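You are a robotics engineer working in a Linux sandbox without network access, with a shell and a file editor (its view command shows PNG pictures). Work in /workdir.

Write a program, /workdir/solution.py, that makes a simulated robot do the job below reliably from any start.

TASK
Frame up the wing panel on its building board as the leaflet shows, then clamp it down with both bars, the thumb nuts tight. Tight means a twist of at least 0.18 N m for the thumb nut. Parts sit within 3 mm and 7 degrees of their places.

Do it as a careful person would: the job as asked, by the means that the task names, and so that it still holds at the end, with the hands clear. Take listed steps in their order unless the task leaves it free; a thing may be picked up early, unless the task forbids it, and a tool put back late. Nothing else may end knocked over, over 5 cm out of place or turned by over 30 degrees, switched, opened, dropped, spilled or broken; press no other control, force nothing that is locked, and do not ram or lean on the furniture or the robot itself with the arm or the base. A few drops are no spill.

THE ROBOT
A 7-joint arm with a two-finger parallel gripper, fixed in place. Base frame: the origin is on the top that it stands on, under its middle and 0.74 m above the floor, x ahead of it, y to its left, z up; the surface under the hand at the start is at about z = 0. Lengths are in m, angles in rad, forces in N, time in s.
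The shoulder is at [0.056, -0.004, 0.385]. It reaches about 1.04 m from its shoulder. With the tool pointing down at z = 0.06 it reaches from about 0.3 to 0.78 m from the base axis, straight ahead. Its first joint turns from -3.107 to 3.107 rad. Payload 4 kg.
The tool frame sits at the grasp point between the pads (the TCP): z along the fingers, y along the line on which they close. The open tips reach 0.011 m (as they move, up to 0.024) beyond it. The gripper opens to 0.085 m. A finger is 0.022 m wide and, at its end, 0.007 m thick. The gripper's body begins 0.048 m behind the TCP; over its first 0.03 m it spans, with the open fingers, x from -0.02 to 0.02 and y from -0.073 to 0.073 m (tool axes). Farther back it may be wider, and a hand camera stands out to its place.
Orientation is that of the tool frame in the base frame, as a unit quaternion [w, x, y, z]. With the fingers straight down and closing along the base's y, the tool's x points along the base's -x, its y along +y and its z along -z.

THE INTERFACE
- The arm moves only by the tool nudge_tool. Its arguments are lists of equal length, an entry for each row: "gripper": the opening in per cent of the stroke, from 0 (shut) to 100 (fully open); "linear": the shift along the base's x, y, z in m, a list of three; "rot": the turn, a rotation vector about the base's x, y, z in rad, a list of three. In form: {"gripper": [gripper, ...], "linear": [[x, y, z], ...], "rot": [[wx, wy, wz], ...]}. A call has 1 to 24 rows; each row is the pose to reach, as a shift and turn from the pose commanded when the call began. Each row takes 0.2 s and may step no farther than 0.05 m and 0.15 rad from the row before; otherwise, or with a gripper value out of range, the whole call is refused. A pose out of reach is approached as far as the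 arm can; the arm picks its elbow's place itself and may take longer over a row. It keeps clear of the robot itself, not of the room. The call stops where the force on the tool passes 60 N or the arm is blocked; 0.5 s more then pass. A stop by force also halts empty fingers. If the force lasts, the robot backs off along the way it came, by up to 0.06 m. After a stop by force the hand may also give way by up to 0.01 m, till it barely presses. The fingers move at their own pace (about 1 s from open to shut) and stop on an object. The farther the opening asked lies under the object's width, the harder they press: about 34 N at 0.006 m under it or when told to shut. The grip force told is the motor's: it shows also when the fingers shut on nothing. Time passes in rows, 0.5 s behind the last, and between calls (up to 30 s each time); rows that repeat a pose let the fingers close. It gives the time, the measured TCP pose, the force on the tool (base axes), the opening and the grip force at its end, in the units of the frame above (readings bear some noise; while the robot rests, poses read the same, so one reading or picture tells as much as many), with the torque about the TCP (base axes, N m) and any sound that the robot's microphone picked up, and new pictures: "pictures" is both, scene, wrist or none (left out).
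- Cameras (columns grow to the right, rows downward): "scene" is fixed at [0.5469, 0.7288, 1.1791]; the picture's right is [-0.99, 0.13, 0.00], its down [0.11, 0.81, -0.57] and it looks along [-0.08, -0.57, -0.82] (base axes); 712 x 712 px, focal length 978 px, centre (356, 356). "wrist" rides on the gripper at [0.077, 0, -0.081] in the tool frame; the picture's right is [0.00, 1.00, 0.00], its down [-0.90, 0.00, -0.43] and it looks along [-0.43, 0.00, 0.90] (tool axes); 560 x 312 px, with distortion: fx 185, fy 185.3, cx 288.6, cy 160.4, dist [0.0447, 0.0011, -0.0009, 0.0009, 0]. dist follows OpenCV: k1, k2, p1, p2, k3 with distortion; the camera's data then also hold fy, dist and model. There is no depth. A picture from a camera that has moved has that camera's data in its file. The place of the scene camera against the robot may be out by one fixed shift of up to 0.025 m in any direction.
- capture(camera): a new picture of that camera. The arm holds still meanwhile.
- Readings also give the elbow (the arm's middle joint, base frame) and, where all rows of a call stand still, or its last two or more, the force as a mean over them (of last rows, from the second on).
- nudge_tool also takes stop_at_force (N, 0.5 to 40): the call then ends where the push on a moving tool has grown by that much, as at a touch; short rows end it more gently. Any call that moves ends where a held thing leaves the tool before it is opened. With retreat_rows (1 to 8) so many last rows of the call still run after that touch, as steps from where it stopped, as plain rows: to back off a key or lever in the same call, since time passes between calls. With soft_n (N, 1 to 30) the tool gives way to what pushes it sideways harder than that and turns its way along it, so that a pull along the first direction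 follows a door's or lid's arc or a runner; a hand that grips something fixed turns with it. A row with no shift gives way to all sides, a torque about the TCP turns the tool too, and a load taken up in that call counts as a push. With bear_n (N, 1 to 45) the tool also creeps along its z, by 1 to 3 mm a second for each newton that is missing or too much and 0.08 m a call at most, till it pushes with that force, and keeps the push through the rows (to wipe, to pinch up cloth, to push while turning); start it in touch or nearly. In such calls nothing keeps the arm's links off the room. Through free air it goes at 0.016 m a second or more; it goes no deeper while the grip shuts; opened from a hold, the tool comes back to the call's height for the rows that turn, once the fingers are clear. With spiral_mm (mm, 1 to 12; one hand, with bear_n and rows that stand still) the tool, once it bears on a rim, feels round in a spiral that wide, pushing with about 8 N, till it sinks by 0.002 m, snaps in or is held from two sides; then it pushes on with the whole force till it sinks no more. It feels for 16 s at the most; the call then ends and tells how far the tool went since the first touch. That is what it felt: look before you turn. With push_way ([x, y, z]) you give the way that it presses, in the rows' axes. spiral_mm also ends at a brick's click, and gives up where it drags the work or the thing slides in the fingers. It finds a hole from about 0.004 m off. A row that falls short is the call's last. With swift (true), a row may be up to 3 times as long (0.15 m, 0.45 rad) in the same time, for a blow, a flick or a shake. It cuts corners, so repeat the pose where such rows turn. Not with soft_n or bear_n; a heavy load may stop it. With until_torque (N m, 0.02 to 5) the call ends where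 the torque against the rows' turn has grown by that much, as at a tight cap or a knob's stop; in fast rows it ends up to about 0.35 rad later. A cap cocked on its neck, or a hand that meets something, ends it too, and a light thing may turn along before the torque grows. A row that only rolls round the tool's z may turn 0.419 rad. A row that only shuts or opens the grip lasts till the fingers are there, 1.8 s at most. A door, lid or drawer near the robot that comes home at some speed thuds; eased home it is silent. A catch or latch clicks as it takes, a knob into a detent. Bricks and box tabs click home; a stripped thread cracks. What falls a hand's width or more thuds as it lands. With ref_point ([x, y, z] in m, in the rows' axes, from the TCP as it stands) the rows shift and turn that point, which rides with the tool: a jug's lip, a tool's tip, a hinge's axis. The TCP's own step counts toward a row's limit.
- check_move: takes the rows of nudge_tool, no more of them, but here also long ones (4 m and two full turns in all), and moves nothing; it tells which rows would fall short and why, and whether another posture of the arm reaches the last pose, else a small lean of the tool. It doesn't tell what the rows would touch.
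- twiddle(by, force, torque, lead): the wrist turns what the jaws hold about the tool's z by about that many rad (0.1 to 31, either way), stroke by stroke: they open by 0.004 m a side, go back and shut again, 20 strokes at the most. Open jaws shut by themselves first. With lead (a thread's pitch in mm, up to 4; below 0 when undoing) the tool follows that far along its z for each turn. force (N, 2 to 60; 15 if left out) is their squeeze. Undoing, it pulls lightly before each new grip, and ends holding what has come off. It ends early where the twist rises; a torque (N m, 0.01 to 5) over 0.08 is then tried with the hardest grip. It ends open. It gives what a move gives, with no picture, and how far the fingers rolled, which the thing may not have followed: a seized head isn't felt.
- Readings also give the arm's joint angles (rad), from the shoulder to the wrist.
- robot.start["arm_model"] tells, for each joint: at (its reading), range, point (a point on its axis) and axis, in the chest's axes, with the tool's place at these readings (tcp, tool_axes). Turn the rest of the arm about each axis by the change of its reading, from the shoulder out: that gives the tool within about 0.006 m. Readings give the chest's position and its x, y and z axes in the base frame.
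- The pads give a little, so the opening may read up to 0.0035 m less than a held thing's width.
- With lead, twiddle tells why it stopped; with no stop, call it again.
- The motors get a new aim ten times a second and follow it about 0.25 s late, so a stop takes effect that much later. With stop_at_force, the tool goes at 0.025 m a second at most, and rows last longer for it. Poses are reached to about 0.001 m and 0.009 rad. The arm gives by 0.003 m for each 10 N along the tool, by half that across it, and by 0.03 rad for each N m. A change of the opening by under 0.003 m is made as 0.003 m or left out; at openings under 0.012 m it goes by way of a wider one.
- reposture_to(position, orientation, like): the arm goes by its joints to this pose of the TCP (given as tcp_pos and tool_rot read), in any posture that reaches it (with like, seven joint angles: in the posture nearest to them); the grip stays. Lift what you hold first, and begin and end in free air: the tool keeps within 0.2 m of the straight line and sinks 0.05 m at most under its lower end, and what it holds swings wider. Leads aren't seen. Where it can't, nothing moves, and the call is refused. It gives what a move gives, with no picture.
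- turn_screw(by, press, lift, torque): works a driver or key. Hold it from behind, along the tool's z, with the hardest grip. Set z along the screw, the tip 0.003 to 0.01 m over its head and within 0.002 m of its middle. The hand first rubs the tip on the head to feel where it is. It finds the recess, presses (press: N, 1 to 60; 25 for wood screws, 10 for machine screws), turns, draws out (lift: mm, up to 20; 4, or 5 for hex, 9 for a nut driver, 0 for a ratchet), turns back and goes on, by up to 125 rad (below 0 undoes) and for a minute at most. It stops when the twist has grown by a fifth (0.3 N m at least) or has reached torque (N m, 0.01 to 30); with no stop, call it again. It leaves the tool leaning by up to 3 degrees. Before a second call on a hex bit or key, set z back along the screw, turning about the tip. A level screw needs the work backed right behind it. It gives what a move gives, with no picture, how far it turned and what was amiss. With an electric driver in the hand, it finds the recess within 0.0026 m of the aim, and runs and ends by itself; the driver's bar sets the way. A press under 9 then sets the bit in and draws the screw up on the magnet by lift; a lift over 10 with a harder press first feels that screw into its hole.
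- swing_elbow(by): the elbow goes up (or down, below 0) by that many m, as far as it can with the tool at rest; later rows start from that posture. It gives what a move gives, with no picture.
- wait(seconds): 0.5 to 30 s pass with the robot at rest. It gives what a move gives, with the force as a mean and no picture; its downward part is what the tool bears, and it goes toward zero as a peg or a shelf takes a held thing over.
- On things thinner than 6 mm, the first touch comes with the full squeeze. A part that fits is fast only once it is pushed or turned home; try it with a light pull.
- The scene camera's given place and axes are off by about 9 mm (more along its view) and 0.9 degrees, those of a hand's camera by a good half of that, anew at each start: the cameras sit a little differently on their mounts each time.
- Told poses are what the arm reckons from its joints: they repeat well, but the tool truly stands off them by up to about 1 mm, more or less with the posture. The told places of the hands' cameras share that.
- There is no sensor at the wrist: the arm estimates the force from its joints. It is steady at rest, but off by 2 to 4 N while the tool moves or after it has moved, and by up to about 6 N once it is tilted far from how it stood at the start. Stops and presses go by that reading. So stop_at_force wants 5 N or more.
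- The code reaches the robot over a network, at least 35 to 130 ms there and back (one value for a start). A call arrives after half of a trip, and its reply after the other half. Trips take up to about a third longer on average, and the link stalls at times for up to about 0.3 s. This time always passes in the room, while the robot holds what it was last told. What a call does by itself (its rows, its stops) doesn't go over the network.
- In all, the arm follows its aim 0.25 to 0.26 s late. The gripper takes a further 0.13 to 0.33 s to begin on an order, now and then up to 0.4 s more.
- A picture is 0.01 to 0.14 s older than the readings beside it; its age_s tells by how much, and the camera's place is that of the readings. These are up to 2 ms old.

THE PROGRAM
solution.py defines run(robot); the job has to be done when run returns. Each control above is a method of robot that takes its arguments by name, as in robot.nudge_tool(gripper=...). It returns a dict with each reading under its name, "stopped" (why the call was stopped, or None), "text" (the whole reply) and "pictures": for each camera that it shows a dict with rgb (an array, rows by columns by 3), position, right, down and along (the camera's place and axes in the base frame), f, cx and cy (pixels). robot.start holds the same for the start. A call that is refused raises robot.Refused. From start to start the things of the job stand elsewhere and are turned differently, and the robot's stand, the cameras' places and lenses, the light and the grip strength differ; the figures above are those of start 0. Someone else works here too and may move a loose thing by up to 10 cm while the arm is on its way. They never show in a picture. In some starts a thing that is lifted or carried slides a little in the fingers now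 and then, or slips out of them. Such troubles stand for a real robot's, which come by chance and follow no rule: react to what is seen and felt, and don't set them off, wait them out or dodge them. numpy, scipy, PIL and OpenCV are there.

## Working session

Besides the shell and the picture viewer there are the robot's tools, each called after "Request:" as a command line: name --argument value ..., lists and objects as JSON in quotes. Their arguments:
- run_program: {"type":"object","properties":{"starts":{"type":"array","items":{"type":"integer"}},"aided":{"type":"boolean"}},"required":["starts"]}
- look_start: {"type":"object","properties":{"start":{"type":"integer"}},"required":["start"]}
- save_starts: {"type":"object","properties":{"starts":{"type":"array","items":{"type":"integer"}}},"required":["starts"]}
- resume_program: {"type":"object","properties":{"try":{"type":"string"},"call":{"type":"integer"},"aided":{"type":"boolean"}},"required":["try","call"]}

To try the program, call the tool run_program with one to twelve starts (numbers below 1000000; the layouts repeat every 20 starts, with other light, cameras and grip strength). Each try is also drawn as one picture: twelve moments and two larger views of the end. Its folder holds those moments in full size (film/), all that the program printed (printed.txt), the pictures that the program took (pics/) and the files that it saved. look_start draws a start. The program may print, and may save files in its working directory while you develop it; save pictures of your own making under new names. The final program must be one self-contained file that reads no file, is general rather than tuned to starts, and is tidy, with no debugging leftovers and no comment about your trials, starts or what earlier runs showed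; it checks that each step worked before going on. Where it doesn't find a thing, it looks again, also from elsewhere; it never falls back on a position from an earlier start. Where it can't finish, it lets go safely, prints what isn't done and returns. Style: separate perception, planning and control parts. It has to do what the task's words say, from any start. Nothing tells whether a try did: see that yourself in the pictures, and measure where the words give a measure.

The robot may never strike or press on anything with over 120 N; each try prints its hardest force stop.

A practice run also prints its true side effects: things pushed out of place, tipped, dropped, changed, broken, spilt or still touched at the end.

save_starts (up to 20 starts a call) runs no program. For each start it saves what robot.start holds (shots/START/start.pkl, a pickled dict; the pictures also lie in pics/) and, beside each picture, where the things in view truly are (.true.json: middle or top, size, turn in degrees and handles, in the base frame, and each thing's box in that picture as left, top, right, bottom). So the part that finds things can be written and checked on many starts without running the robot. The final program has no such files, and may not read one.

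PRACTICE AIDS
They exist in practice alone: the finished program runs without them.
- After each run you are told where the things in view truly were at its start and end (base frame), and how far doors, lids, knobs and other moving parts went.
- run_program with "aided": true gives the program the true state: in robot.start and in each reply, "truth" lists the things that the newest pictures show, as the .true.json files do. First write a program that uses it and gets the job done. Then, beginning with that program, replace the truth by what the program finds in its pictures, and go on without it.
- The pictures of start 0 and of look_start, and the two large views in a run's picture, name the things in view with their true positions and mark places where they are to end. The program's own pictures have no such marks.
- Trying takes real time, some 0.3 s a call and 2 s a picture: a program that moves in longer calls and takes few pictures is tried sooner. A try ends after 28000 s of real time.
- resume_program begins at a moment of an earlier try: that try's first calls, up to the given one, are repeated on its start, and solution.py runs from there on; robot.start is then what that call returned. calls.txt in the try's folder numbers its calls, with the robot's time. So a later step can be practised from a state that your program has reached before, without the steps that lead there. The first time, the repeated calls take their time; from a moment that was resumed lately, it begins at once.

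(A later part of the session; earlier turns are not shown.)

```bash
cd /workdir; cat src/a_geometry.py src/b_kit.py
```

```text
"""Frames up the wing panel on its building board, then clamps it with two bars and thumb nuts.

Poses are 4x4 matrices in the board frame: x along the span toward the tip, y toward the trailing
edge, z up from the table. Outlines and sizes of the kit are written in millimetres.
"""
import contextlib
import functools
import itertools
from collections import namedtuple
from dataclasses import dataclass

import cv2
import numpy as np
from numpy.linalg import inv, norm
from scipy import ndimage
from scipy.optimize import least_squares
from scipy.spatial import ConvexHull
from scipy.spatial.transform import Rotation

MM = 0.001
DEG = np.pi / 180
X, Y, Z = np.eye(3)


class Trouble(Exception):
    """A step could not be done."""


class Setback(Trouble):
    """An attempt went wrong, and another may be made."""


# ======================================================================================
# Geometry
# ======================================================================================

def pose(shift=(0, 0, 0), turn=(0, 0, 0)):
    matrix = np.eye(4)
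    matrix[:3, :3] = cv2.Rodrigues(np.array(turn, float))[0]
    matrix[:3, 3] = shift
    return matrix


def pose_from_axes(position, axes):
    left, _, right = np.linalg.svd(np.array(axes, float).T)
    matrix = pose(position)
    matrix[:3, :3] = left @ right
    return matrix


def turn_of(matrix):
    return Rotation.from_matrix(matrix[:3, :3]).as_rotvec()


def twist_of(matrix):
    return np.r_[matrix[:3, 3], turn_of(matrix)]


def twisted(twist):
    return pose(twist[:3], twist[3:])


def apply(matrix, points):
    return np.asarray(points) @ matrix[:3, :3].T + matrix[:3, 3]


def raised(matrix, height):
    return pose(height * Z) @ matrix


def moved_to(matrix, position):
    return pose(position - matrix[:3, 3]) @ matrix


def unit(vectors):
    return vectors / (norm(vectors, axis=-1, keepdims=True) + 1e-12)


def wrapped(angle):
    return (angle + np.pi) % (2 * np.pi) - np.pi


def heading_of(vector):
    return np.arctan2(vector[1], vector[0])


def direction(heading):
    return np.array([np.cos(heading), np.sin(heading), 0])


def tool_pose(position, heading, tilt=(0, 0, 0)):
    """The tool pointing down with its camera on the side of the heading, and then tilted."""
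    return pose(position, tilt) @ pose(turn=heading * Z) @ pose(turn=np.pi * X)


def heading_and_tilt(tool):
    tilt = unit(np.cross(-Z, tool[:3, 2])) * np.arccos(np.clip(-tool[2, 2], -1, 1))
    return heading_of((pose(turn=-tilt) @ tool)[:3, 0]), tilt


class Prism:
    """A convex outline across one axis, drawn out along that axis from low to high."""

    def __init__(self, axis, low, high, outline):
        outline = np.array(outline, float)
        outline = outline[ConvexHull(outline).vertices]
        area, *moments = (cv2.moments(np.float32(outline))[key] for key in ("m00", "m10", "m01"))
        self.volume = area * (high - low)
        self.centroid = np.insert(np.divide(moments, area), axis, (low + high) / 2) * MM
        outline = outline * MM
        lower, upper = (np.insert(outline, axis, level * MM, axis=1) for level in (low, high))
        step = np.roll(outline, -1, axis=0) - outline
        sides = np.insert(unit(step[:, ::-1] * (1, -1)), axis, 0, axis=1)
        cap = np.eye(3)[axis]
        self.corners = np.vstack([lower, upper])
        self.normals = np.vstack([sides, -cap, cap])
        self.levels = (self.corners @ self.normals.T).max(axis=0)
        self.edges = []
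        for i, side in enumerate(sides):
            j = (i + 1) % len(sides)
            self.edges += [(lower[i], lower[j], side, -cap), (upper[i], upper[j], side, cap),
                           (lower[j], upper[j], side, sides[j])]


def box(xs, ys, zs):
    return Prism(2, *zs, list(itertools.product(xs, ys)))


def cylinder(x, y, diameter, zs, sides=8):
    angles = (np.arange(sides) + 0.5) * 2 * np.pi / sides
    return Prism(2, *zs, (x, y) + diameter / 2 * np.c_[np.cos(angles), np.sin(angles)])


class Solids:
    """Placed prisms, stacked so that rays and gaps are worked out for all of them at once."""

    FAR = 25 * MM

    def __init__(self, placed):
        corners = max(len(prism.corners) for prism, _ in placed)
        faces = max(len(prism.levels) for prism, _ in placed)
        self.corners = np.array([np.resize(apply(at, prism.corners), (corners, 3))
                                 for prism, at in placed])
        self.normals = np.array([np.resize(prism.normals @ at[:3, :3].T, (faces, 3))
                                 for prism, at in placed])
        self.levels = (self.corners @ self.normals.transpose(0, 2, 1)).max(axis=1)
        self.lows = self.corners.min(axis=1) - self.FAR
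        self.highs = self.corners.max(axis=1) + self.FAR

    def entry(self, origin, rays, grow=0.0):
        """Where each ray enters each solid, as a share of the ray; infinite if it misses."""
        rate = self.normals @ rays.T
        rate[np.abs(rate) < 1e-12] = 1e-12
        share = (self.levels + grow - self.normals @ origin)[..., None] / rate
        enter = np.where(rate < 0, share, 0).max(axis=1)
        leave = np.where(rate > 0, share, np.inf).min(axis=1)
        return np.where(enter < leave, enter, np.inf)

    def gap(self, prisms, at):
        """A lower bound for the distance from these solids to the prisms placed at a pose."""
        gaps = [self.FAR]
        for prism in prisms:
            corners = apply(at, prism.corners)
            near = ((corners.min(axis=0) < self.highs) & (corners.max(axis=0) > self.lows)).all(axis=1)
            if near.any():
                normals = prism.normals @ at[:3, :3].T
                ours = (self.normals[near] @ corners.T).min(axis=2) - self.levels[near]
                theirs = (self.corners[near] @ normals.T).min(axis=1) - (corners @ normals.T).max(axis=0)
                gaps.append(np.maximum(ours.max(axis=1), theirs.max(axis=1)).min())
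        return min(gaps)

    def top_at(self, point):
        """The height of the highest of these solids over or under a point."""
        return 1 - self.entry(np.r_[point[:2], 1], -Z[None]).min()


def placed(prisms, at=np.eye(4)):
    return [(prism, at) for prism in prisms]



# ======================================================================================
# The kit, the workplace and the hand
# ======================================================================================

# A way for a part to rest: turn takes its frame to one with z up, in which the rest is given.
Stance = namedtuple("Stance", "turn width height hold")


class Kind:
    """A kind of part. Its frame is at its middle, with the axes that it has on the board.

    colour names the paint that shows it best and gives the range of its redness. along is its long
    axis. hold tells where on that axis, and how high, the fingertips take it. symmetries are the
    turns that leave it as it is.
    """

    def __init__(self, name, prisms, colour, along, hold, symmetries=()):
        self.name, self.prisms = name, prisms
        self.paint, *self.redness = colour
        self.along, self.across = along, 1 - along
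        self.axis = np.eye(3)[along]
        self.symmetries = [pose()] + [pose(turn=turn) for turn in symmetries]
        self.corners = np.vstack([prism.corners for prism in prisms])
        self.size = np.ptp(self.corners, axis=0)
        self.length, self.width, self.height = self.size[[along, 1 - along, 2]]
        self.ends = np.outer((-0.5, 0.5), self.length * self.axis)
        self.upright = Stance(pose(), self.width, self.height,
                              (hold[0] * self.axis + hold[1] * Z) * MM)
        self.stances = [self.upright]
        self.balance = np.average([prism.centroid for prism in prisms], axis=0,
                                  weights=[prism.volume for prism in prisms])
        for quarters in (1, 2, 3):
            width, height = np.roll((self.width, self.height), quarters)
            self.stances.append(Stance(pose(turn=quarters * np.pi / 2 * self.axis), width, height,
                                       self.balance * self.axis - (height / 2 + MM) * Z))
        samples = []
        for start, end, face, other_face in (edge for prism in prisms for edge in prism.edges):
            count = int(np.clip(norm(end - start) / (3 * MM), 2, 40))
            samples += [(start + (end - start) * share, unit(end - start), face, other_face)
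                        for share in (np.arange(count) + 1) / (count + 1)]
        self.points, self.tangents, self.faces, self.other_faces = np.swapaxes(samples, 0, 1)

    def rests(self):
        """The poses in which it lies steady, with its long axis level, on a top at z = 0."""
        section = (self.corners - self.balance) * (1 - self.axis)
        ring = section[ConvexHull(section[:, [self.across, 2]]).vertices]
        for start, end in zip(ring, np.roll(ring, -1, axis=0)):
            side = unit(end - start)
            if start @ side < 0 < end @ side:
                down = start - (start @ side) * side
                rest = pose(turn=np.arctan2(np.cross(Z, down) @ self.axis, -down[2]) * self.axis)
                yield raised(rest, -apply(rest, self.corners)[:, 2].min())


@dataclass(eq=False)
class Part:
    """A part, or a seat for one. balks counts the times that the fingers failed to take it."""

    kind: Kind
    pose: np.ndarray
    balks: int = 0

    @property
    def middle(self):
        return self.pose[:3, 3]

    @property
    def solids(self):
        return placed(self.kind.prisms, self.pose)

    @property
    def stance(self):
        return max(self.kind.stances, key=lambda stance: (self.pose @ stance.turn)[2, 2])

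    @property
    def bottom(self):
        return apply(self.pose, self.kind.corners)[:, 2].min()

    def covers(self, point):
        """Whether a point lies in the part, or over or under it."""
        level = np.r_[point[:2], self.middle[2]]
        return (np.abs(apply(inv(self.pose), level)) < self.kind.size / 2 + 5 * MM).all()


def solids_of(parts):
    return [solid for part in parts for solid in part.solids]


def spar_prisms(height):
    floor = -height / 2
    return [box((-193, 164), (-1.5, 1.5), (floor, -floor)),
            box((164, 193), (-1.5, 1.5), (floor, floor + 4)),
            box((170.5, 180.5), (-1.5, 1.5), (floor + 4, floor + 11))]


def strip_prisms(*section):
    return [Prism(0, -177, 177, section)]


LIGHT_WOOD, DARK_WOOD = ("warm", 0.1, 0.54), ("warm", 0.54, 0.73)
RED, GOLD, GREEN = ("warm", 0.73, 1.2), ("warm", 0.0, 0.54), ("green", -np.inf, np.inf)
HALF_TURNS = np.pi * np.eye(3)
RIB_PRISMS = [Prism(0, -1.5, 1.5, [
    (-51, -9.5), (51, -9.5), (51, -2), (34, 2.5), (19, 5.8), (3, 8.5), (-11, 9.5), (-21, 9.5),
    (-30, 8.6), (-38, 6.8), (-45, 4.3), (-51, 1)])]
TIP_PRISMS = [Prism(2, -5, 5, [
    (-18.5, 56), (-18.5, -56), (-2.3, -53.9), (9.5, -44.4), (16.4, -29.2), (18.6, -7.8),
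    (17.6, 18.3), (11.5, 38.6), (-0.1, 50.9)])]

MAIN_SPAR = Kind("main spar", spar_prisms(16), DARK_WOOD, 0, (0, -6))
REAR_SPAR = Kind("rear spar", spar_prisms(11), LIGHT_WOOD, 0, (0, -4.5))
TRAILING_EDGE = Kind("trailing edge", strip_prisms((-11, -3.5), (11, -3.5), (11, -2), (-11, 3.5)),
                     LIGHT_WOOD, 0, (0, -6.5))
LEADING_EDGE = Kind("leading edge", strip_prisms((3, -5.25), (3, 5.25), (0, 4.5), (-2.3, 2),
                                                 (-3, -0.5), (-3, -5.25)), LIGHT_WOOD, 0, (4, -6))
STRINGER = Kind("top stringer", [box((-177, 177), (-2.5, 2.5), (-3.5, 3.5))], RED, 0, (4, -5.5),
                HALF_TURNS)
ROOT_RIB = Kind("root rib", RIB_PRISMS, DARK_WOOD, 1, (4, -1.5))
WING_RIB = Kind("wing rib", RIB_PRISMS, LIGHT_WOOD, 1, (4, -3))
TIP_BLOCK = Kind("tip block", TIP_PRISMS, LIGHT_WOOD, 1, (22, 1))
BAR = Kind("bar", [box((-7, 7), (-86, 86), (-4, 4))], GREEN, 1, (0, -2), HALF_TURNS)
NUT = Kind("thumb nut", [cylinder(0, 0, 26, (-3.5, 6.5), sides=16), cylinder(0, 0, 14, (-6.5, -3.5))],
           GOLD, 1, (0, -2), [np.pi * Z])

RIB_STATIONS = np.arange(-187, 156, 38)
POST_STATIONS = (-130, 98)
PIN_Y, STUD_Y, STUD_TOP = -69, 85, 57

# The leaflet's steps, in their order: what goes in, and where its middle ends.
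SEATS = [Part(kind, pose(np.array(middle) * MM)) for kind, middle in [
    (MAIN_SPAR, (-4, -21, 26)),
    (REAR_SPAR, (-4, 29, 23.5)),
    (TRAILING_EDGE, (-20, 62.2, 21.5)),
    *((ROOT_RIB, (x, 0, 27.5)) for x in RIB_STATIONS[:2]),
    *((WING_RIB, (x, 0, 27.5)) for x in RIB_STATIONS[2:]),
    (LEADING_EDGE, (-20, -54, 23.25)),
    (STRINGER, (-20, 0, 32.5)),
    (TIP_BLOCK, (179.4, 2.9, 27)),
    *((BAR, (x, 8, 41)) for x in POST_STATIONS),
    *((NUT, (x, STUD_Y, 51.5)) for x in POST_STATIONS)]]
SEAT_PLAY, SEAT_TURN = 3 * MM, 7 * DEG

BOARD_X, BOARD_Y, BOARD_TOP, BOARD_RIM = (-207, 208), (-84, 99), 12, 4
# Lines printed on the plan, as (place, width).
RIB_LINES = [(x, 3) for x in RIB_STATIONS]
SPAN_LINES = [(-54, 6), (-21, 3), (0, 5), (29, 3), (62.2, 22)]
JIG_BLOCKS = [box((-205, -197.3), (-60, 75), (12, 25)),
              *(box((x - 4, x + 4), (-62.7, 78.6), (12, 23)) for x in POST_STATIONS),
              *(box((x, x + 8), (y - 5, y + 5), (12, 25))
                for x, y in ((157.3, -54), (157.3, 62), (189.3, -21), (189.3, 29)))]
POSTS = [cylinder(x, y, diameter, zs) for x in POST_STATIONS
         for y, top in ((PIN_Y, 50), (STUD_Y, STUD_TOP))
         for diameter, zs in ((12, (12, 37)), (6.5, (37, top)))]
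BOARD = placed([box(BOARD_X, BOARD_Y, (0, BOARD_TOP)), *JIG_BLOCKS, *POSTS])
# What is as brown as the parts: the board's rim and the lines for the root ribs.
BROWN_PATCHES = placed([
    *(box((x, x + way * BOARD_RIM), BOARD_Y, (0, BOARD_TOP)) for x, way in zip(BOARD_X, (1, -1))),
    *(box(BOARD_X, (y, y + way * BOARD_RIM), (0, BOARD_TOP)) for y, way in zip(BOARD_Y, (1, -1))),
    *(box((x - 1.5, x + 1.5), (-51, 51), (BOARD_TOP - 0.1, BOARD_TOP)) for x in RIB_STATIONS[:2])])
TABLE = placed([box((-2000, 2000), (-2000, 2000), (-50, 0))])

# The piece of rack that goes with a part as it is laid out: how far its plate reaches along and
# across the part, where its two rails cross the part, and how high they stand.
Cradle = namedtuple("Cradle", "along across rails top")
CRADLES = {
    **dict.fromkeys((MAIN_SPAR, REAR_SPAR), Cradle((-133, 109), (-12, 12), (-126, 102), 16)),
    **dict.fromkeys((TRAILING_EDGE, LEADING_EDGE, STRINGER),
                    Cradle((-117, 125), (-15, 17), (-110, 118), 16)),
    **dict.fromkeys((ROOT_RIB, WING_RIB), Cradle((-41, 44), (-13, 13), (-37, 39), 14.5)),
    TIP_BLOCK: Cradle((-58, 58), (-33, 99), (-35, 35), 12),
    BAR: Cradle((-61, 61), (-30, 30), (-50, 50), 12)}
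PLATE_TOP, RAIL_WIDTH = 4, 7


def racks_under(parts):
    """The plates and the rails of the racks that carry the parts."""
    plates, rails = [], []
    for part in parts:
        kind, cradle = part.kind, CRADLES.get(part.kind)
        if cradle and part.bottom > 6 * MM:
            at = pose((*part.middle[:2], 0), heading_of(part.pose[:3, 0]) * Z)
            order = slice(None, None, 1 if kind.along == 0 else -1)
            plates.append((box(*(cradle.along, cradle.across)[order], (0, PLATE_TOP)), at))
            for rail, reach in itertools.product(cradle.rails, np.clip(cradle.across, -30, 30)):
                along = rail - RAIL_WIDTH / 2, rail + RAIL_WIDTH / 2
                across = np.sign(reach) * (kind.width / MM + 1) / 2, reach
                rails.append((box(*(along, across)[order], (0, cradle.top)), at))
    return plates, rails


STROKE, FINGER_WIDTH = 85 * MM, 22 * MM
WRIST = np.array([0, 0, -309.5]) * MM
EYE = np.array([77, 0, -81]) * MM
HAND_BODY = [box((-42, 42), (-45, 45), (-320, -75)), box((-62, -30), (-22, 22), (-100, -55)),
             box((40, 102), (-25, 25), (-120, -68)), box((0, 82), (-47, 47), (-165, -112))]
ROBOT_STAND = [box((-100, 122), (-132, 222), (55, 102)), cylinder(0, 50, 190, (0, 55)),
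               cylinder(60, 0, 110, (100, 440)), cylinder(-60, 170, 90, (100, 1200))]


def backdrop(foot, end):
    """The leaflet's stand, from the line of its foot to its end, and the wall behind it."""
    stand = Prism(0, -900, 0, [(0, 0), (100, 285), (200, 0), (200, 285)])
    return placed([stand, box((-1500, 1500), (135, 400), (0, 1500))], pose((end, foot, 0)))


def tip_reach(opening):
    """How far the fingertips reach beyond the TCP."""
    link = 57 * MM
    return np.sqrt(link ** 2 - (opening / 2 - 5 * MM) ** 2) - 32.8 * MM


@functools.lru_cache(maxsize=None)
def finger_prisms(opening):
    inner, tip = opening / 2 / MM, tip_reach(opening) / MM
    prisms = []
    for side in (1, -1):
        outlines = (
            (11, itertools.product((inner, inner + 7), (tip - 38, tip))),
            (7, itertools.product((inner + 7, inner + 13), (tip - 44, tip - 6))),
            (17, [(inner + 2.5, tip - 35), (inner + 14, tip - 35), (20, -90), (6, -90)]),
            (12, [(inner + 12, tip - 44), (inner + 30, tip - 42), (inner + 33, tip - 50),
                  (max(66, inner + 30), -66), (30, -90)]))
        prisms += [Prism(0, -half, half, np.array(list(outline)) * (side, 1))
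                   for half, outline in outlines]
    return prisms



@functools.lru_cache(maxsize=None)
def jaw_prisms(opening):
    """The space between the pads."""
    inner, tip = opening / 2 / MM, tip_reach(opening) / MM
    return [box((-11, 11), (-inner, inner), (tip - 38, tip))]
```

```bash
cd /workdir; cat src/c_perception.py
```

```text
# ======================================================================================
# Perception
# ======================================================================================

# A picture with the readings beside it: the tool's told pose, the joint angles and the opening.
Shot = namedtuple("Shot", "camera picture tool joints opening")


def told_camera(picture):
    return pose_from_axes(picture["position"], [picture[key] for key in ("right", "down", "along")])


def project(picture, camera, points):
    """The pixels of points, and which of them are within the picture."""
    local = (points - camera[:3, 3]) @ camera[:3, :3]
    x, y = np.moveaxis(local[..., :2] / np.maximum(local[..., 2:], 1e-3), -1, 0)
    k1, k2, p1, p2, k3 = picture.get("dist", np.zeros(5))
    r2 = np.minimum(x * x + y * y, 9.0)
    radial = 1 + r2 * (k1 + r2 * (k2 + r2 * k3))
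    column = picture["cx"] + picture["f"] * (x * radial + 2 * p1 * x * y + p2 * (r2 + 2 * x * x))
    row = picture["cy"] + picture.get("fy", picture["f"]) * (
        y * radial + p1 * (r2 + 2 * y * y) + 2 * p2 * x * y)
    height, width = picture["rgb"].shape[:2]
    within = (local[..., 2] > 0.02) & (column > 3) & (column < width - 4)
    return np.stack([column, row], axis=-1), within & (row > 3) & (row < height - 4)


def sample(image, pixels):
    return ndimage.map_coordinates(image, [pixels[..., 1], pixels[..., 0]], order=1, mode="nearest")


def ground_grid(middle, half_size, step):
    xs, ys = (centre + np.arange(-half, half, step) for centre, half in zip(middle, half_size))
    return np.stack(np.broadcast_arrays(xs[None, :], ys[:, None], 0.0), axis=-1)


def rectify(image, pixels):
    return cv2.remap(image, pixels.astype(np.float32), None, cv2.INTER_LINEAR)


def peaks(profiles, offsets):
    """The place and height of each profile's top, and whether that lies clear of the ends."""
    rows = np.arange(len(profiles))
    best = profiles.argmax(axis=1)
    inner = np.clip(best, 1, len(offsets) - 2)
    before, top, after = (profiles[rows, inner + k] for k in (-1, 0, 1))
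    shift = np.clip(0.5 * (before - after) / (before - 2 * top + after - 1e-12), -1, 1)
    return offsets[inner] + shift * (offsets[1] - offsets[0]), top, best == inner


def jacobian(function):
    """The derivative of a function of a small twist."""
    here = function(np.zeros(6))
    return np.stack([(function(1e-6 * axis) - here) / 1e-6 for axis in np.eye(6)], axis=-1)


def robust_step(slopes, misses, scale, noise, prior_miss, prior_spread):
    """The step that best removes the misses, with outliers discounted, and its information."""
    step = np.zeros(slopes.shape[1])
    for _ in range(8):
        weights = 1 / (1 + ((misses - slopes @ step) / scale) ** 2) ** 2 / noise ** 2
        information = slopes.T @ (slopes * weights[:, None]) + np.diag(prior_spread ** -2.0)
        step = np.linalg.solve(information,
                               slopes.T @ (weights * misses) + prior_miss / prior_spread ** 2)
    return step, information


class Plan:
    """Finds the building board in a picture by what is printed on it."""

    Sighting = namedtuple("Sighting", "camera information matches")
    STEP = 3 * MM

    def __init__(self):
        marks = [(x, y, 1, 0, width) for x, width in RIB_LINES for y in range(-47, 48, 4)
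                 if all(abs(y - line) > 4 for line, _ in SPAN_LINES)]
        marks += [(x, y, 0, 1, width) for y, width in SPAN_LINES for x in range(-183, 152, 4)
                  if abs(x - RIB_STATIONS).min() > 5 and min(abs(x - s) for s in POST_STATIONS) > 8]
        marks = np.array(marks, float)
        self.points = np.insert(marks[:, :2], 2, BOARD_TOP, axis=1) * MM
        self.across = np.insert(marks[:, 2:4], 2, 0, axis=1)
        self.half_widths = marks[:, 4] * MM / 2
        self.template, self.template_corner = self._draw()

    def _draw(self):
        """The board from above, as warmth and lightness."""
        corner = np.array([BOARD_X[0], BOARD_Y[0]]) - 9
        image = np.zeros((BOARD_Y[1] + 9 - corner[1], BOARD_X[1] + 9 - corner[0], 2), np.float32)

        def fill(xs, ys, look):
            (left, top), (right, bottom) = np.round(np.c_[xs, ys] - corner).astype(int)
            image[top:bottom, left:right] = look

        image[:] = -0.05, 0.55
        fill(BOARD_X, BOARD_Y, (0.45, 0.55))
        inset = np.array([BOARD_RIM, -BOARD_RIM])
        fill(BOARD_X + inset, BOARD_Y + inset, (0, 1))
        for y, width in SPAN_LINES:
            fill((-197, 157), (y - width / 2, y + width / 2), (-0.13, 0.85))
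        for x, width in RIB_LINES:
            fill((x - width / 2, x + width / 2), (-51, 51), (0.4 if x < -130 else -0.3, 0.45))
        for block in JIG_BLOCKS:
            low, high = block.corners.min(axis=0) / MM, block.corners.max(axis=0) / MM
            fill((low[0], high[0]), (low[1], high[1]), (-0.35, 0.6))
        shrink = MM / self.STEP
        small = cv2.resize(image, None, fx=shrink, fy=shrink, interpolation=cv2.INTER_AREA)
        return self._sharpened(small), (corner + 0.5 / shrink) * MM

    @staticmethod
    def _sharpened(image):
        band = cv2.GaussianBlur(image, (0, 0), 1.0) - cv2.GaussianBlur(image, (0, 0), 5.0)
        return band * np.float32([1, 0.25])

    def _guesses(self, picture, camera, middle, radius, yaws, lifts):
        """The best matching camera poses, for a board turned by any of the yaws."""
        rgb = cv2.GaussianBlur(picture["rgb"].astype(np.float32), (0, 0), 0.8)
        light = rgb.mean(axis=2)
        looks = np.dstack([(rgb[..., 0] - rgb[..., 2]) / (rgb[..., 0] + rgb[..., 2] + 40),
                           light / np.percentile(light, 98)]).astype(np.float32)
        grid = ground_grid((0, 0), (radius + 0.23, radius + 0.11), self.STEP) + BOARD_TOP * MM * Z
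        guesses = []
        for yaw, lift in itertools.product(yaws, lifts):
            frame = pose((*middle, lift), yaw * Z)
            pixels, _ = project(picture, inv(frame) @ camera, grid)
            scores = cv2.matchTemplate(self._sharpened(rectify(looks, pixels)), self.template,
                                       cv2.TM_CCORR)
            _, score, _, (column, row) = cv2.minMaxLoc(scores)
            board = frame @ pose((*(grid[row, column, :2] - self.template_corner), 0))
            guesses.append((score, inv(board) @ camera))
        return [guess for _, guess in sorted(guesses, key=lambda entry: -entry[0])[:4]]

    def _measure(self, picture, camera, reach):
        """Which marks are seen, where, and the picture's direction across each."""
        red = picture["rgb"][..., 0] / np.float32(255)
        along = np.cross(self.across, Z)
        pixels, within = project(picture, camera, self.points)
        zoom = norm(project(picture, camera, self.points + MM * self.across)[0] - pixels, axis=1)
        offsets = np.linspace(-reach, reach, 41)

        def shade(place):
            line = self.points[:, None] + self.across[:, None] * (place[:, None] + offsets)[..., None]
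            return sum(sample(red, project(picture, camera, line + k * MM * along[:, None])[0])
                       for k in (-1.2, 0, 1.2)) / 3

        margin = np.maximum(0.6, 0.8 / np.maximum(zoom, 0.2)) * MM
        sides = np.array([shade(side * (self.half_widths + margin))
                          - shade(side * (self.half_widths - margin)) for side in (1, -1)])
        depth = ndimage.gaussian_filter1d(sides.sum(axis=0), 0.4 * MM / np.ptp(offsets[:2]), axis=1)
        place, _, clear = peaks(depth, offsets)
        weak, strong = np.sort(sides[:, np.arange(len(depth)), depth.argmax(axis=1)], axis=0)
        seen = within & clear & (zoom > 0.4) & (weak > 0.03) & (weak > 0.55 * strong)
        found = (self.points + self.across * place[:, None])[seen]
        pixels = project(picture, camera, found)[0]
        tangents = unit(project(picture, camera, found + MM * along[seen])[0] - pixels)
        return seen, pixels, tangents[:, ::-1] * (1, -1)

    def refine(self, picture, camera, reaches=(7, 4, 2, 1.5, 1.5)):
        """The camera's pose that puts the plan's lines on the picture's, or None."""
        for reach in reaches:
            seen, pixels, normals = self._measure(picture, camera, reach * MM)
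            if seen.sum() < 60:
                return None

            def places(twist):
                shown = project(picture, camera @ twisted(twist), self.points[seen])[0]
                return ((shown - pixels) * normals).sum(axis=1)

            slopes, misses = jacobian(places), -places(np.zeros(6))
            step, information = robust_step(slopes, misses, 0.4 * reach, 0.4, np.zeros(6),
                                            np.full(6, 0.03))
            camera = camera @ twisted(step)
        good = np.abs(misses - slopes @ step) < 0.4
        if min((good & (self.across[seen, axis] > 0)).sum() for axis in (0, 1)) < 35:
            return None
        return self.Sighting(camera, information, good.sum())

    def search(self, picture, camera, middle, radius, yaws, lifts=(0,)):
        """The best sighting of a board within a radius of the middle, or None."""
        sightings = [self.refine(picture, guess)
                     for guess in self._guesses(picture, camera, middle, radius, yaws, lifts)]
        return max(filter(None, sightings), key=lambda sighting: sighting.matches, default=None)

    @staticmethod
    def paper_colour(sightings):
        """The colour of bare paper in pairs of a shot and a sighting."""
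        spots = np.array([(x, y, BOARD_TOP) for x in RIB_STATIONS[:-1] + 19
                          for y in (-40, -11, 14, 40) if x not in POST_STATIONS]) * MM
        colours = []
        for shot, seen in sightings:
            pixels, within = project(shot.picture, seen.camera, spots)
            columns, rows = pixels[within].round().astype(int).T
            colours.extend(shot.picture["rgb"][rows, columns].astype(float))
        colours = np.array([colour for colour in colours if colour.min() > 0.75 * colour.max() > 60])
        unclipped = colours[colours.max(axis=1) < 250]
        colours = unclipped if len(unclipped) >= 8 else colours
        return np.median(colours / colours[:, 1:2], axis=0) * np.median(colours[:, 1])


class Calibration:
    """Where the board stands, how the hand's camera sits, and how far the joints read off."""

    # Spreads of the camera's mount, of the board's pose and of the joints' offsets.
    SPREAD = np.r_[[0.007] * 3, [0.01] * 3, 0.03, 0.03, 0.0005, 0.0003, 0.0003, 0.05, [0.0015] * 7]
    SIGHTING_FLOOR = np.diag(np.r_[[0.0001] * 3, [0.0003] * 3] ** 2)

    def __init__(self, chain, board):
        self.chain, self.board = chain, board
        self.mount, self.offsets = np.eye(4), np.zeros(7)
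        self.scene_camera = None
        self.white = {}

    def from_told(self, joints):
        """Takes told poses at about these joint angles to the board frame."""
        tool, slopes = self.chain.forward(joints)
        error = slopes @ self.offsets
        return inv(self.board) @ pose(tool[:3, 3] + error[:3], error[3:]) @ pose(-tool[:3, 3])

    def camera(self, shot):
        if shot.camera == "scene":
            return self.scene_camera
        return self.from_told(shot.joints) @ told_camera(shot.picture) @ self.mount

    def fit(self, sightings):
        """Fits itself to pairs of a wrist shot and a sighting; gives each pair's miss."""
        level = pose((*self.board[:2, 3], 0), heading_of(self.board[:3, 0]) * Z)
        weights = [np.linalg.cholesky(inv(inv(seen.information) + self.SIGHTING_FLOOR)).T
                   for _, seen in sightings]

        def misses(scaled):
            values = scaled * self.SPREAD
            self.mount, self.offsets = twisted(values[:6]), values[12:]
            self.board = level @ twisted(values[6:12])
            return [twist_of(inv(seen.camera) @ self.camera(shot)) for shot, seen in sightings]

        def residuals(scaled):
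            return np.concatenate([w @ miss for w, miss in zip(weights, misses(scaled))] + [scaled])

        best = least_squares(residuals, np.zeros(len(self.SPREAD)), diff_step=None).x
        best = least_squares(residuals, best, loss="soft_l1", f_scale=2.0).x
        return norm(np.array(misses(best))[:, :3], axis=1)


class View:
    """A calibrated picture, with the paints that make the parts stand out from their ground."""

    def __init__(self, shot, calibration):
        self.picture, self.camera = shot.picture, calibration.camera(shot)
        self.eye = self.camera[:3, 3]
        self.tool = calibration.from_told(shot.joints) @ shot.tool
        self.rgb = cv2.GaussianBlur(shot.picture["rgb"].astype(np.float32), (0, 0), 0.5)
        self.rgb /= calibration.white[shot.camera]
        red, green, blue = np.moveaxis(self.rgb, -1, 0)
        rival = np.maximum(red, blue)
        self.paints = {"warm": (red - blue) / (red + blue + 0.4),
                       "green": 1.5 * (green - rival) / (green + rival + 0.4)}
        hand = finger_prisms(round(shot.opening, 3)) + finger_prisms(0) * (shot.opening < 5 * MM)
        self.hand = Solids(placed(hand, self.tool))
        self.hand_mask = self.mask(placed(hand, self.tool), 2)

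    def project(self, points):
        return project(self.picture, self.camera, points)

    def without(self, image, solids):
        """An image of this view, blank (NaN) where it shows the hand or the solids."""
        return np.where(self.hand_mask | self.mask(solids, 2), np.float32(np.nan), image)

    def mask(self, solids, grow):
        """The pixels that placed prisms cover, widened by some pixels."""
        covered = np.zeros(self.rgb.shape[:2], np.uint8)
        shares = np.linspace(0, 1, 9)[:, None, None]
        for prism, at in solids:
            starts, ends = (apply(at, [edge[k] for edge in prism.edges]) for k in (0, 1))
            points = starts + shares * (ends - starts)
            ahead = (points - self.eye) @ self.camera[:3, 2] > 0.01
            pixels = np.clip(self.project(points)[0], -2000, 2000).round().astype(np.int32)
            pieces = [pixels[k:k + 2][ahead[k:k + 2]] for k in range(8)]
            if np.ptp(prism.corners, axis=0).max() < 0.15:
                pieces = [pixels[ahead]]
            for piece in pieces:
                if len(piece) > 2:
                    cv2.fillConvexPoly(covered, cv2.convexHull(piece), 1)
        return cv2.dilate(covered, np.ones((2 * grow + 1,) * 2, np.uint8)) > 0



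class Surroundings:
    """What may hide a part in a picture, or stand behind it in the same paint."""

    def __init__(self, parts, paint):
        self.alike = Solids(BROWN_PATCHES + solids_of(p for p in parts if p.kind.paint == paint))
        self.hiding = Solids(BOARD + solids_of(parts))


class Outline:
    """The points of a part's silhouette that a view shows against a plain ground."""

    LEAST_CONTRAST = 0.035

    def __init__(self, view, part, surroundings):
        kind, self.view, self.paint = part.kind, view, view.paints[part.kind.paint]
        rays = kind.points - apply(inv(part.pose), view.eye)
        rim = ((kind.faces * rays).sum(axis=1) < 0) != ((kind.other_faces * rays).sum(axis=1) < 0)
        outward = unit(np.cross(rays, kind.tangents))
        outward *= np.sign((outward * (kind.faces + kind.other_faces)).sum(axis=1))[:, None]
        rim &= view.project(apply(part.pose, kind.points))[1]
        points, outward = kind.points[rim], outward[rim]
        pixel = norm(rays[rim], axis=1, keepdims=True) / view.picture["f"]
        inner, outer = (apply(part.pose, points + k * pixel * outward) - view.eye for k in (-1, 2))
        plain = np.isinf(Solids(part.solids).entry(view.eye, outer).min(axis=0))
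        plain &= np.isinf(surroundings.alike.entry(view.eye, outer, 0.7 * MM).min(axis=0))
        for solids, ray in itertools.product((surroundings.hiding, view.hand), (inner, outer)):
            plain &= solids.entry(view.eye, ray, 0.5 * MM).min(axis=0) > 0.985
        self.points, self.outward = points[plain], outward[plain]
        self.tangents = kind.tangents[rim][plain]

    def measure(self, at, reach):
        """How many pixels out each edge lies, whether it shows, and its motion with the part."""
        here, along, out = (self.view.project(apply(at, self.points + 0.2 * MM * way))[0]
                            for way in (0, self.tangents, self.outward))
        normals = unit(along - here)[:, ::-1] * (1, -1)
        zoom = ((out - here) * normals).sum(axis=1, keepdims=True) / (0.2 * MM)
        normals *= np.sign(zoom)
        offsets = np.arange(-reach - 1, reach + 1.1, 0.5)
        profiles = sample(self.paint, here[:, None] + offsets[:, None] * normals[:, None])
        drops, offsets = profiles[:, :-4] - profiles[:, 4:], offsets[2:-2]
        places, contrast, clear = peaks(drops * (1 - 0.3 * (offsets / reach) ** 2), offsets)
        for _ in range(2):
            places += self._off_middle(here + places[:, None] * normals, normals)
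        slopes = np.abs(zoom) * np.hstack([self.outward, np.cross(self.points, self.outward)])
        return places, clear & (contrast > self.LEAST_CONTRAST), slopes

    def _off_middle(self, pixels, normals):
        """How far beyond each pixel the colour is halfway from the part's to the ground's."""
        line = pixels[:, None] + np.linspace(-1.5, 1.5, 5)[:, None] * normals[:, None]
        colours = np.stack([sample(self.view.rgb[..., k], line) for k in range(3)], axis=-1)
        change = colours[:, 0] - colours[:, -1]
        middle = colours[:, 1:-1].mean(axis=1) - colours[:, [0, -1]].mean(axis=1)
        return np.clip(3 * (middle * change).sum(axis=1) / (norm(change, axis=1) ** 2 + 0.003), -0.5, 0.5)


Fit = namedtuple("Fit", "part support matches")
# How a fallen part may lie: its rolls about its long axis, and how far it may be off level.
ROLLS, SWAY = np.array([0, 90, -90, 45, -45, 135, -135, 180]) * DEG, 12 * DEG


def worth_of(fit):
    """A fit's support, discounted if it rests on few points."""
    return fit.support * min(fit.matches / 25, 1)


def fit_part(guess, views, others, spread, reaches=(6, 4, 2.5, 2.5), axes=np.eye(3)):
    """Moves a guessed part onto its edges in the views, by about the spread.

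    The spread's shifts and turns go by the given axes in the part's frame. The fit's support is the
    share of the outline that the views bear out.
    """
    surroundings = Surroundings(others, guess.kind.paint)
    spread, basis = np.r_[spread, [0.4] * len(views)], np.kron(np.eye(2), axes)
    at, swell = guess.pose, np.zeros(len(views))
    for reach in reaches:
        outlines = [Outline(view, Part(guess.kind, at), surroundings) for view in views]
        places, shown, slopes = map(np.concatenate, zip(*(o.measure(at, reach) for o in outlines)))
        which = np.repeat(np.eye(len(views)), [len(o.points) for o in outlines], axis=0)
        slopes, misses = np.hstack([slopes @ basis, which]), places - which @ swell
        step, _ = robust_step(slopes[shown], misses[shown], 0.45 * reach, 0.8,
                              np.r_[twist_of(inv(at) @ guess.pose) @ basis, -swell], spread)
        at, swell = at @ twisted(basis @ step[:6]), swell + step[6:]
    good = shown & (np.abs(misses - slopes @ step) < 0.9)
    return Fit(Part(guess.kind, at), good.sum() / max(len(good), 1), good.sum())


def yaw_of(part):
    return heading_of(part.pose[:3, part.kind.along]) - heading_of(part.kind.axis)


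def table_fit(guess, views, others):
    """The best fit of a part that lies steady on the table, about where the guess does."""
    kind, fits = guess.kind, []
    spread = [3 * MM, 3 * MM, 0.3 * MM, 0.01 * DEG, 0.01 * DEG, 2 * DEG]
    for rest, flip in itertools.product(kind.rests(), (0, np.pi)):
        lying = Part(kind, pose((*guess.middle[:2], 0), (yaw_of(guess) + flip) * Z) @ rest)
        fit = fit_part(lying, views, others, spread, axes=rest[:3, :3].T)
        fits.append((worth_of(fit) + 0.05 * (flip == 0), fit))
    return max(fits, key=lambda pair: pair[0])[1]


def rest_fit(guess, views, others, play):
    """Fits a part that lies within some play of a guess, and as squarely as the views allow."""
    kind, at = guess.kind, guess.pose
    spread = np.r_[[play] * 3, [play / max(kind.length / 2, 0.04)] * 3]
    spread[3 + kind.along] = 3 * DEG
    fits = [fit_part(guess, views, others, spread)]
    for axis in (kind.along, kind.across):
        lean = wrapped(4 * np.arctan2(at[2, (axis + 1) % 3], at[2, (axis + 2) % 3])) / 4
        if abs(lean) > 15 * DEG or abs(at[2, axis]) > 0.9:
            break
        at = at @ pose(turn=-lean * np.eye(3)[axis])
        spread[3 + axis] = 0.01 * DEG
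        fits.append(fit_part(Part(kind, at), views, others, spread))
    return max(zip(fits, (0, 0.12, 0.17)), key=lambda pair: pair[0].support + pair[1])[0]


def best_views(part, views, count):
    """The views that show the most of a part, and show it largest."""
    points = apply(part.pose, part.kind.points[::3])

    def worth(view):
        pixels, within = view.project(points)
        columns, rows = pixels[within].astype(int).T
        return (~view.hand_mask[rows, columns] / norm(points[within] - view.eye, axis=1) ** 2).sum()

    return sorted(views, key=worth, reverse=True)[:count]


def lay_flat(views, images, grid):
    """Each view's image on a level grid of points; blank (NaN) where it has no steep look at them."""
    coarse, flats = grid[::4, ::4], []
    for view, image in zip(views, images):
        pixels, within = view.project(coarse)
        pixels[~within | (unit(view.eye - coarse)[..., 2] < 0.55)] = np.nan
        pixels = cv2.warpAffine(np.float32(pixels), np.diag([4.0, 4, 0])[:2], grid.shape[1::-1],
                                borderValue=(np.nan,) * 2)
        flats.append(np.where(np.isnan(pixels[..., 0]), np.nan, rectify(image, pixels)))
    return np.array(flats)


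def consensus(flats, share):
    """The value that all but a share of the flats reach; blank where under two have one."""
    count = np.isfinite(flats).sum(axis=0)
    level = np.take_along_axis(np.sort(flats, axis=0), np.int32(count * share)[None], axis=0)[0]
    return np.where(count >= 2, level, np.nan)


Blob = namedtuple("Blob", "middle heading length width")


def find_blobs(views, paint, known, middle, half_size, heights):
    """Patches at the given heights that have the paint in most of the views that see them."""
    step = 1.5 * MM
    grid = ground_grid(middle, half_size, step)
    images = [view.without(view.paints[paint], BROWN_PATCHES + solids_of(known)) for view in views]
    blobs = []
    for height in heights:
        level = consensus(lay_flat(views, images, grid + height * Z), 0.25)
        for least in (0.035, 0.07, 0.14):
            contours, _ = cv2.findContours(np.uint8(level > least), cv2.RETR_EXTERNAL,
                                           cv2.CHAIN_APPROX_NONE)
            for centre, sides, angle in map(cv2.minAreaRect, contours):
                blobs.append(Blob(grid[0, 0] + (*np.multiply(centre, step), height),
                                  (angle + 90 * (sides[1] > sides[0])) * DEG,
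                                  (max(sides) + 1) * step, (min(sides) + 1) * step))
    return [blob for blob in blobs if blob.length > 0.015]


def redness_of(blob, views):
    """Where a blob's hue lies between yellow (0) and red (1)."""
    points = blob.middle + np.linspace(-0.4, 0.4, 25)[:, None] * blob.length * direction(blob.heading)
    colours = [np.zeros((1, 3))]
    for view in views:
        pixels, within = view.project(points)
        columns, rows = pixels[within & (unit(view.eye - points)[:, 2] > 0.8)].round().astype(int).T
        colours.append(view.rgb[rows, columns][view.paints["warm"][rows, columns] > 0.1])
    red, green, blue = np.concatenate(colours).sum(axis=0)
    return (red - green) / (red - blue + 1e-9)


def best_guess(kind, middle, yaw, rolls, views, others, sway):
    """The best fit of a part at any of the rolls, at the yaw or (if clearly better) end for end."""
    spread = [6 * MM] * 3 + [sway, sway, 4 * DEG]
    guesses, fits = [], []
    for roll, flip in itertools.product(rolls, (0, np.pi)):
        guess = pose(middle, (yaw + flip) * Z) @ pose(turn=roll * kind.axis)
        if not any(np.allclose(guess, old @ twin) for old in guesses for twin in kind.symmetries):
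            guesses.append(guess)
            fit = fit_part(Part(kind, guess), views, others, spread)
            fits.append((fit.support + 0.12 * (flip == 0) + 0.03 * (roll == 0), fit))
    return max(fits, key=lambda pair: pair[0])[1]


def refit(part, views, others):
    """Fits a part about where it was thought to be, even if it has rolled over or slid there."""
    kind, fit = part.kind, rest_fit(part, views, others, 3 * MM)
    upright = fit.part.stance is kind.upright
    if fit.support < 0.8 or not upright:
        along = fit.part.pose[:3, kind.along]
        rivals = [best_guess(kind, fit.part.middle + 7 * MM * way, yaw_of(fit.part), ROLLS, views,
                             others, SWAY) for way in (0, along, -along, Z)]
        rival = rest_fit(max(rivals, key=worth_of).part, views, others, 2 * MM)
        fit = rival if worth_of(rival) > worth_of(fit) + 0.1 * upright else fit
    if fit.part.bottom < 2.5 * MM and abs(fit.part.pose[2, kind.along]) * kind.length < 3 * MM:
        rival = table_fit(fit.part, views, others)
        fit = rival if worth_of(rival) > worth_of(fit) - 0.12 else fit
    at = max((fit.part.pose @ twin for twin in kind.symmetries), key=lambda at: round(at[2, 2]))
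    return fit._replace(part=Part(kind, at))


def identify(blobs, kind, views, known, rolls=(0,), sway=2 * DEG):
    """Fits for the parts of a kind that the blobs turn out to be, the surest first."""
    widths = [kind.width * abs(np.cos(roll)) + kind.height * abs(np.sin(roll)) for roll in rolls]
    fits, tried = [], []
    for blob in sorted(blobs, key=lambda blob: abs(blob.length - kind.length - 3 * MM)):
        sure = [fit.part for fit in fits if fit.support > 0.8]
        if (abs(blob.length - kind.length) < 9 * MM + 0.01 * kind.length
                and min(widths) - 5 * MM < blob.width < max(widths) + 13 * MM
                and sum(norm((blob.middle - other)[:2]) < 9 * MM for other in tried) < 5
                and not any(part.covers(blob.middle) for part in sure)
                and kind.redness[0] < redness_of(blob, views) < kind.redness[1]):
            tried.append(blob.middle)
            yaw = wrapped(2 * (blob.heading - heading_of(kind.axis))) / 2
            nearest = best_views(Part(kind, pose(blob.middle, yaw * Z)), views, 7)
            fit = best_guess(kind, blob.middle, yaw, rolls, nearest, known + sure, sway)
            if fit.support > 0.55 and fit.matches > 30:
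                fits.append(fit)
    distinct = []
    for fit in sorted(fits, key=lambda fit: -fit.support):
        if not any(other.part.covers(fit.part.middle) for other in distinct):
            distinct.append(fit)
    return distinct


def find_parts(kinds, views, known, middle, half_size, heights, **freedom):
    """The parts of the given kinds that the views show in an area, other than the known ones."""
    found = []
    for paint in sorted({kind.paint for kind in kinds}):
        blobs = find_blobs(views, paint, known, middle, half_size, heights)
        for kind in sorted(kinds, key=lambda kind: -kind.length):
            if kind.paint == paint:
                free = [blob for blob in blobs if not any(part.covers(blob.middle) for part in found)]
                found += [fit.part for fit in identify(free, kind, views, known + found, **freedom)]
    return found


def find_leaflet(views, beyond):
    """Where the leaflet's foot runs along the table and where it ends, or None.

    Its footprint is where no view shows the table's own tint.
    """
    grid = ground_grid((0.15, beyond + 0.08), (0.35, 0.08), 2 * MM)
    images = [view.without(cv2.blur(view.paints["warm"], (3, 3)), []) for view in views]
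    tint = consensus(lay_flat(views, images, grid), 0.0)
    foreign = np.nan_to_num(tint - np.nanpercentile(tint, 30), nan=1) > 0.03
    rows = np.flatnonzero(foreign[:, 50:150].mean(axis=1) < 0.5)
    if not len(rows) or rows[-1] > len(grid) - 10:
        return None
    band = foreign[rows[-1] + 10:rows[-1] + 50].mean(axis=0)
    x, y, _ = grid[rows[-1] + 1, np.cumsum(band - 0.5).argmax()]
    return y, x


def is_bare(views, spot, half_size):
    """Whether the views show plain table, and nothing else, around a spot."""
    grid = ground_grid(spot[:2], np.add(half_size, 5 * MM), 2 * MM)
    images = [view.without(np.log(view.rgb[..., 2] + 0.05), []) for view in views]
    steps = np.hypot(*np.gradient(lay_flat(views, images, grid), axis=(1, 2)))
    return bool((consensus(steps, 0.5)[1:-5, 1:-5] < 0.07).all())
```

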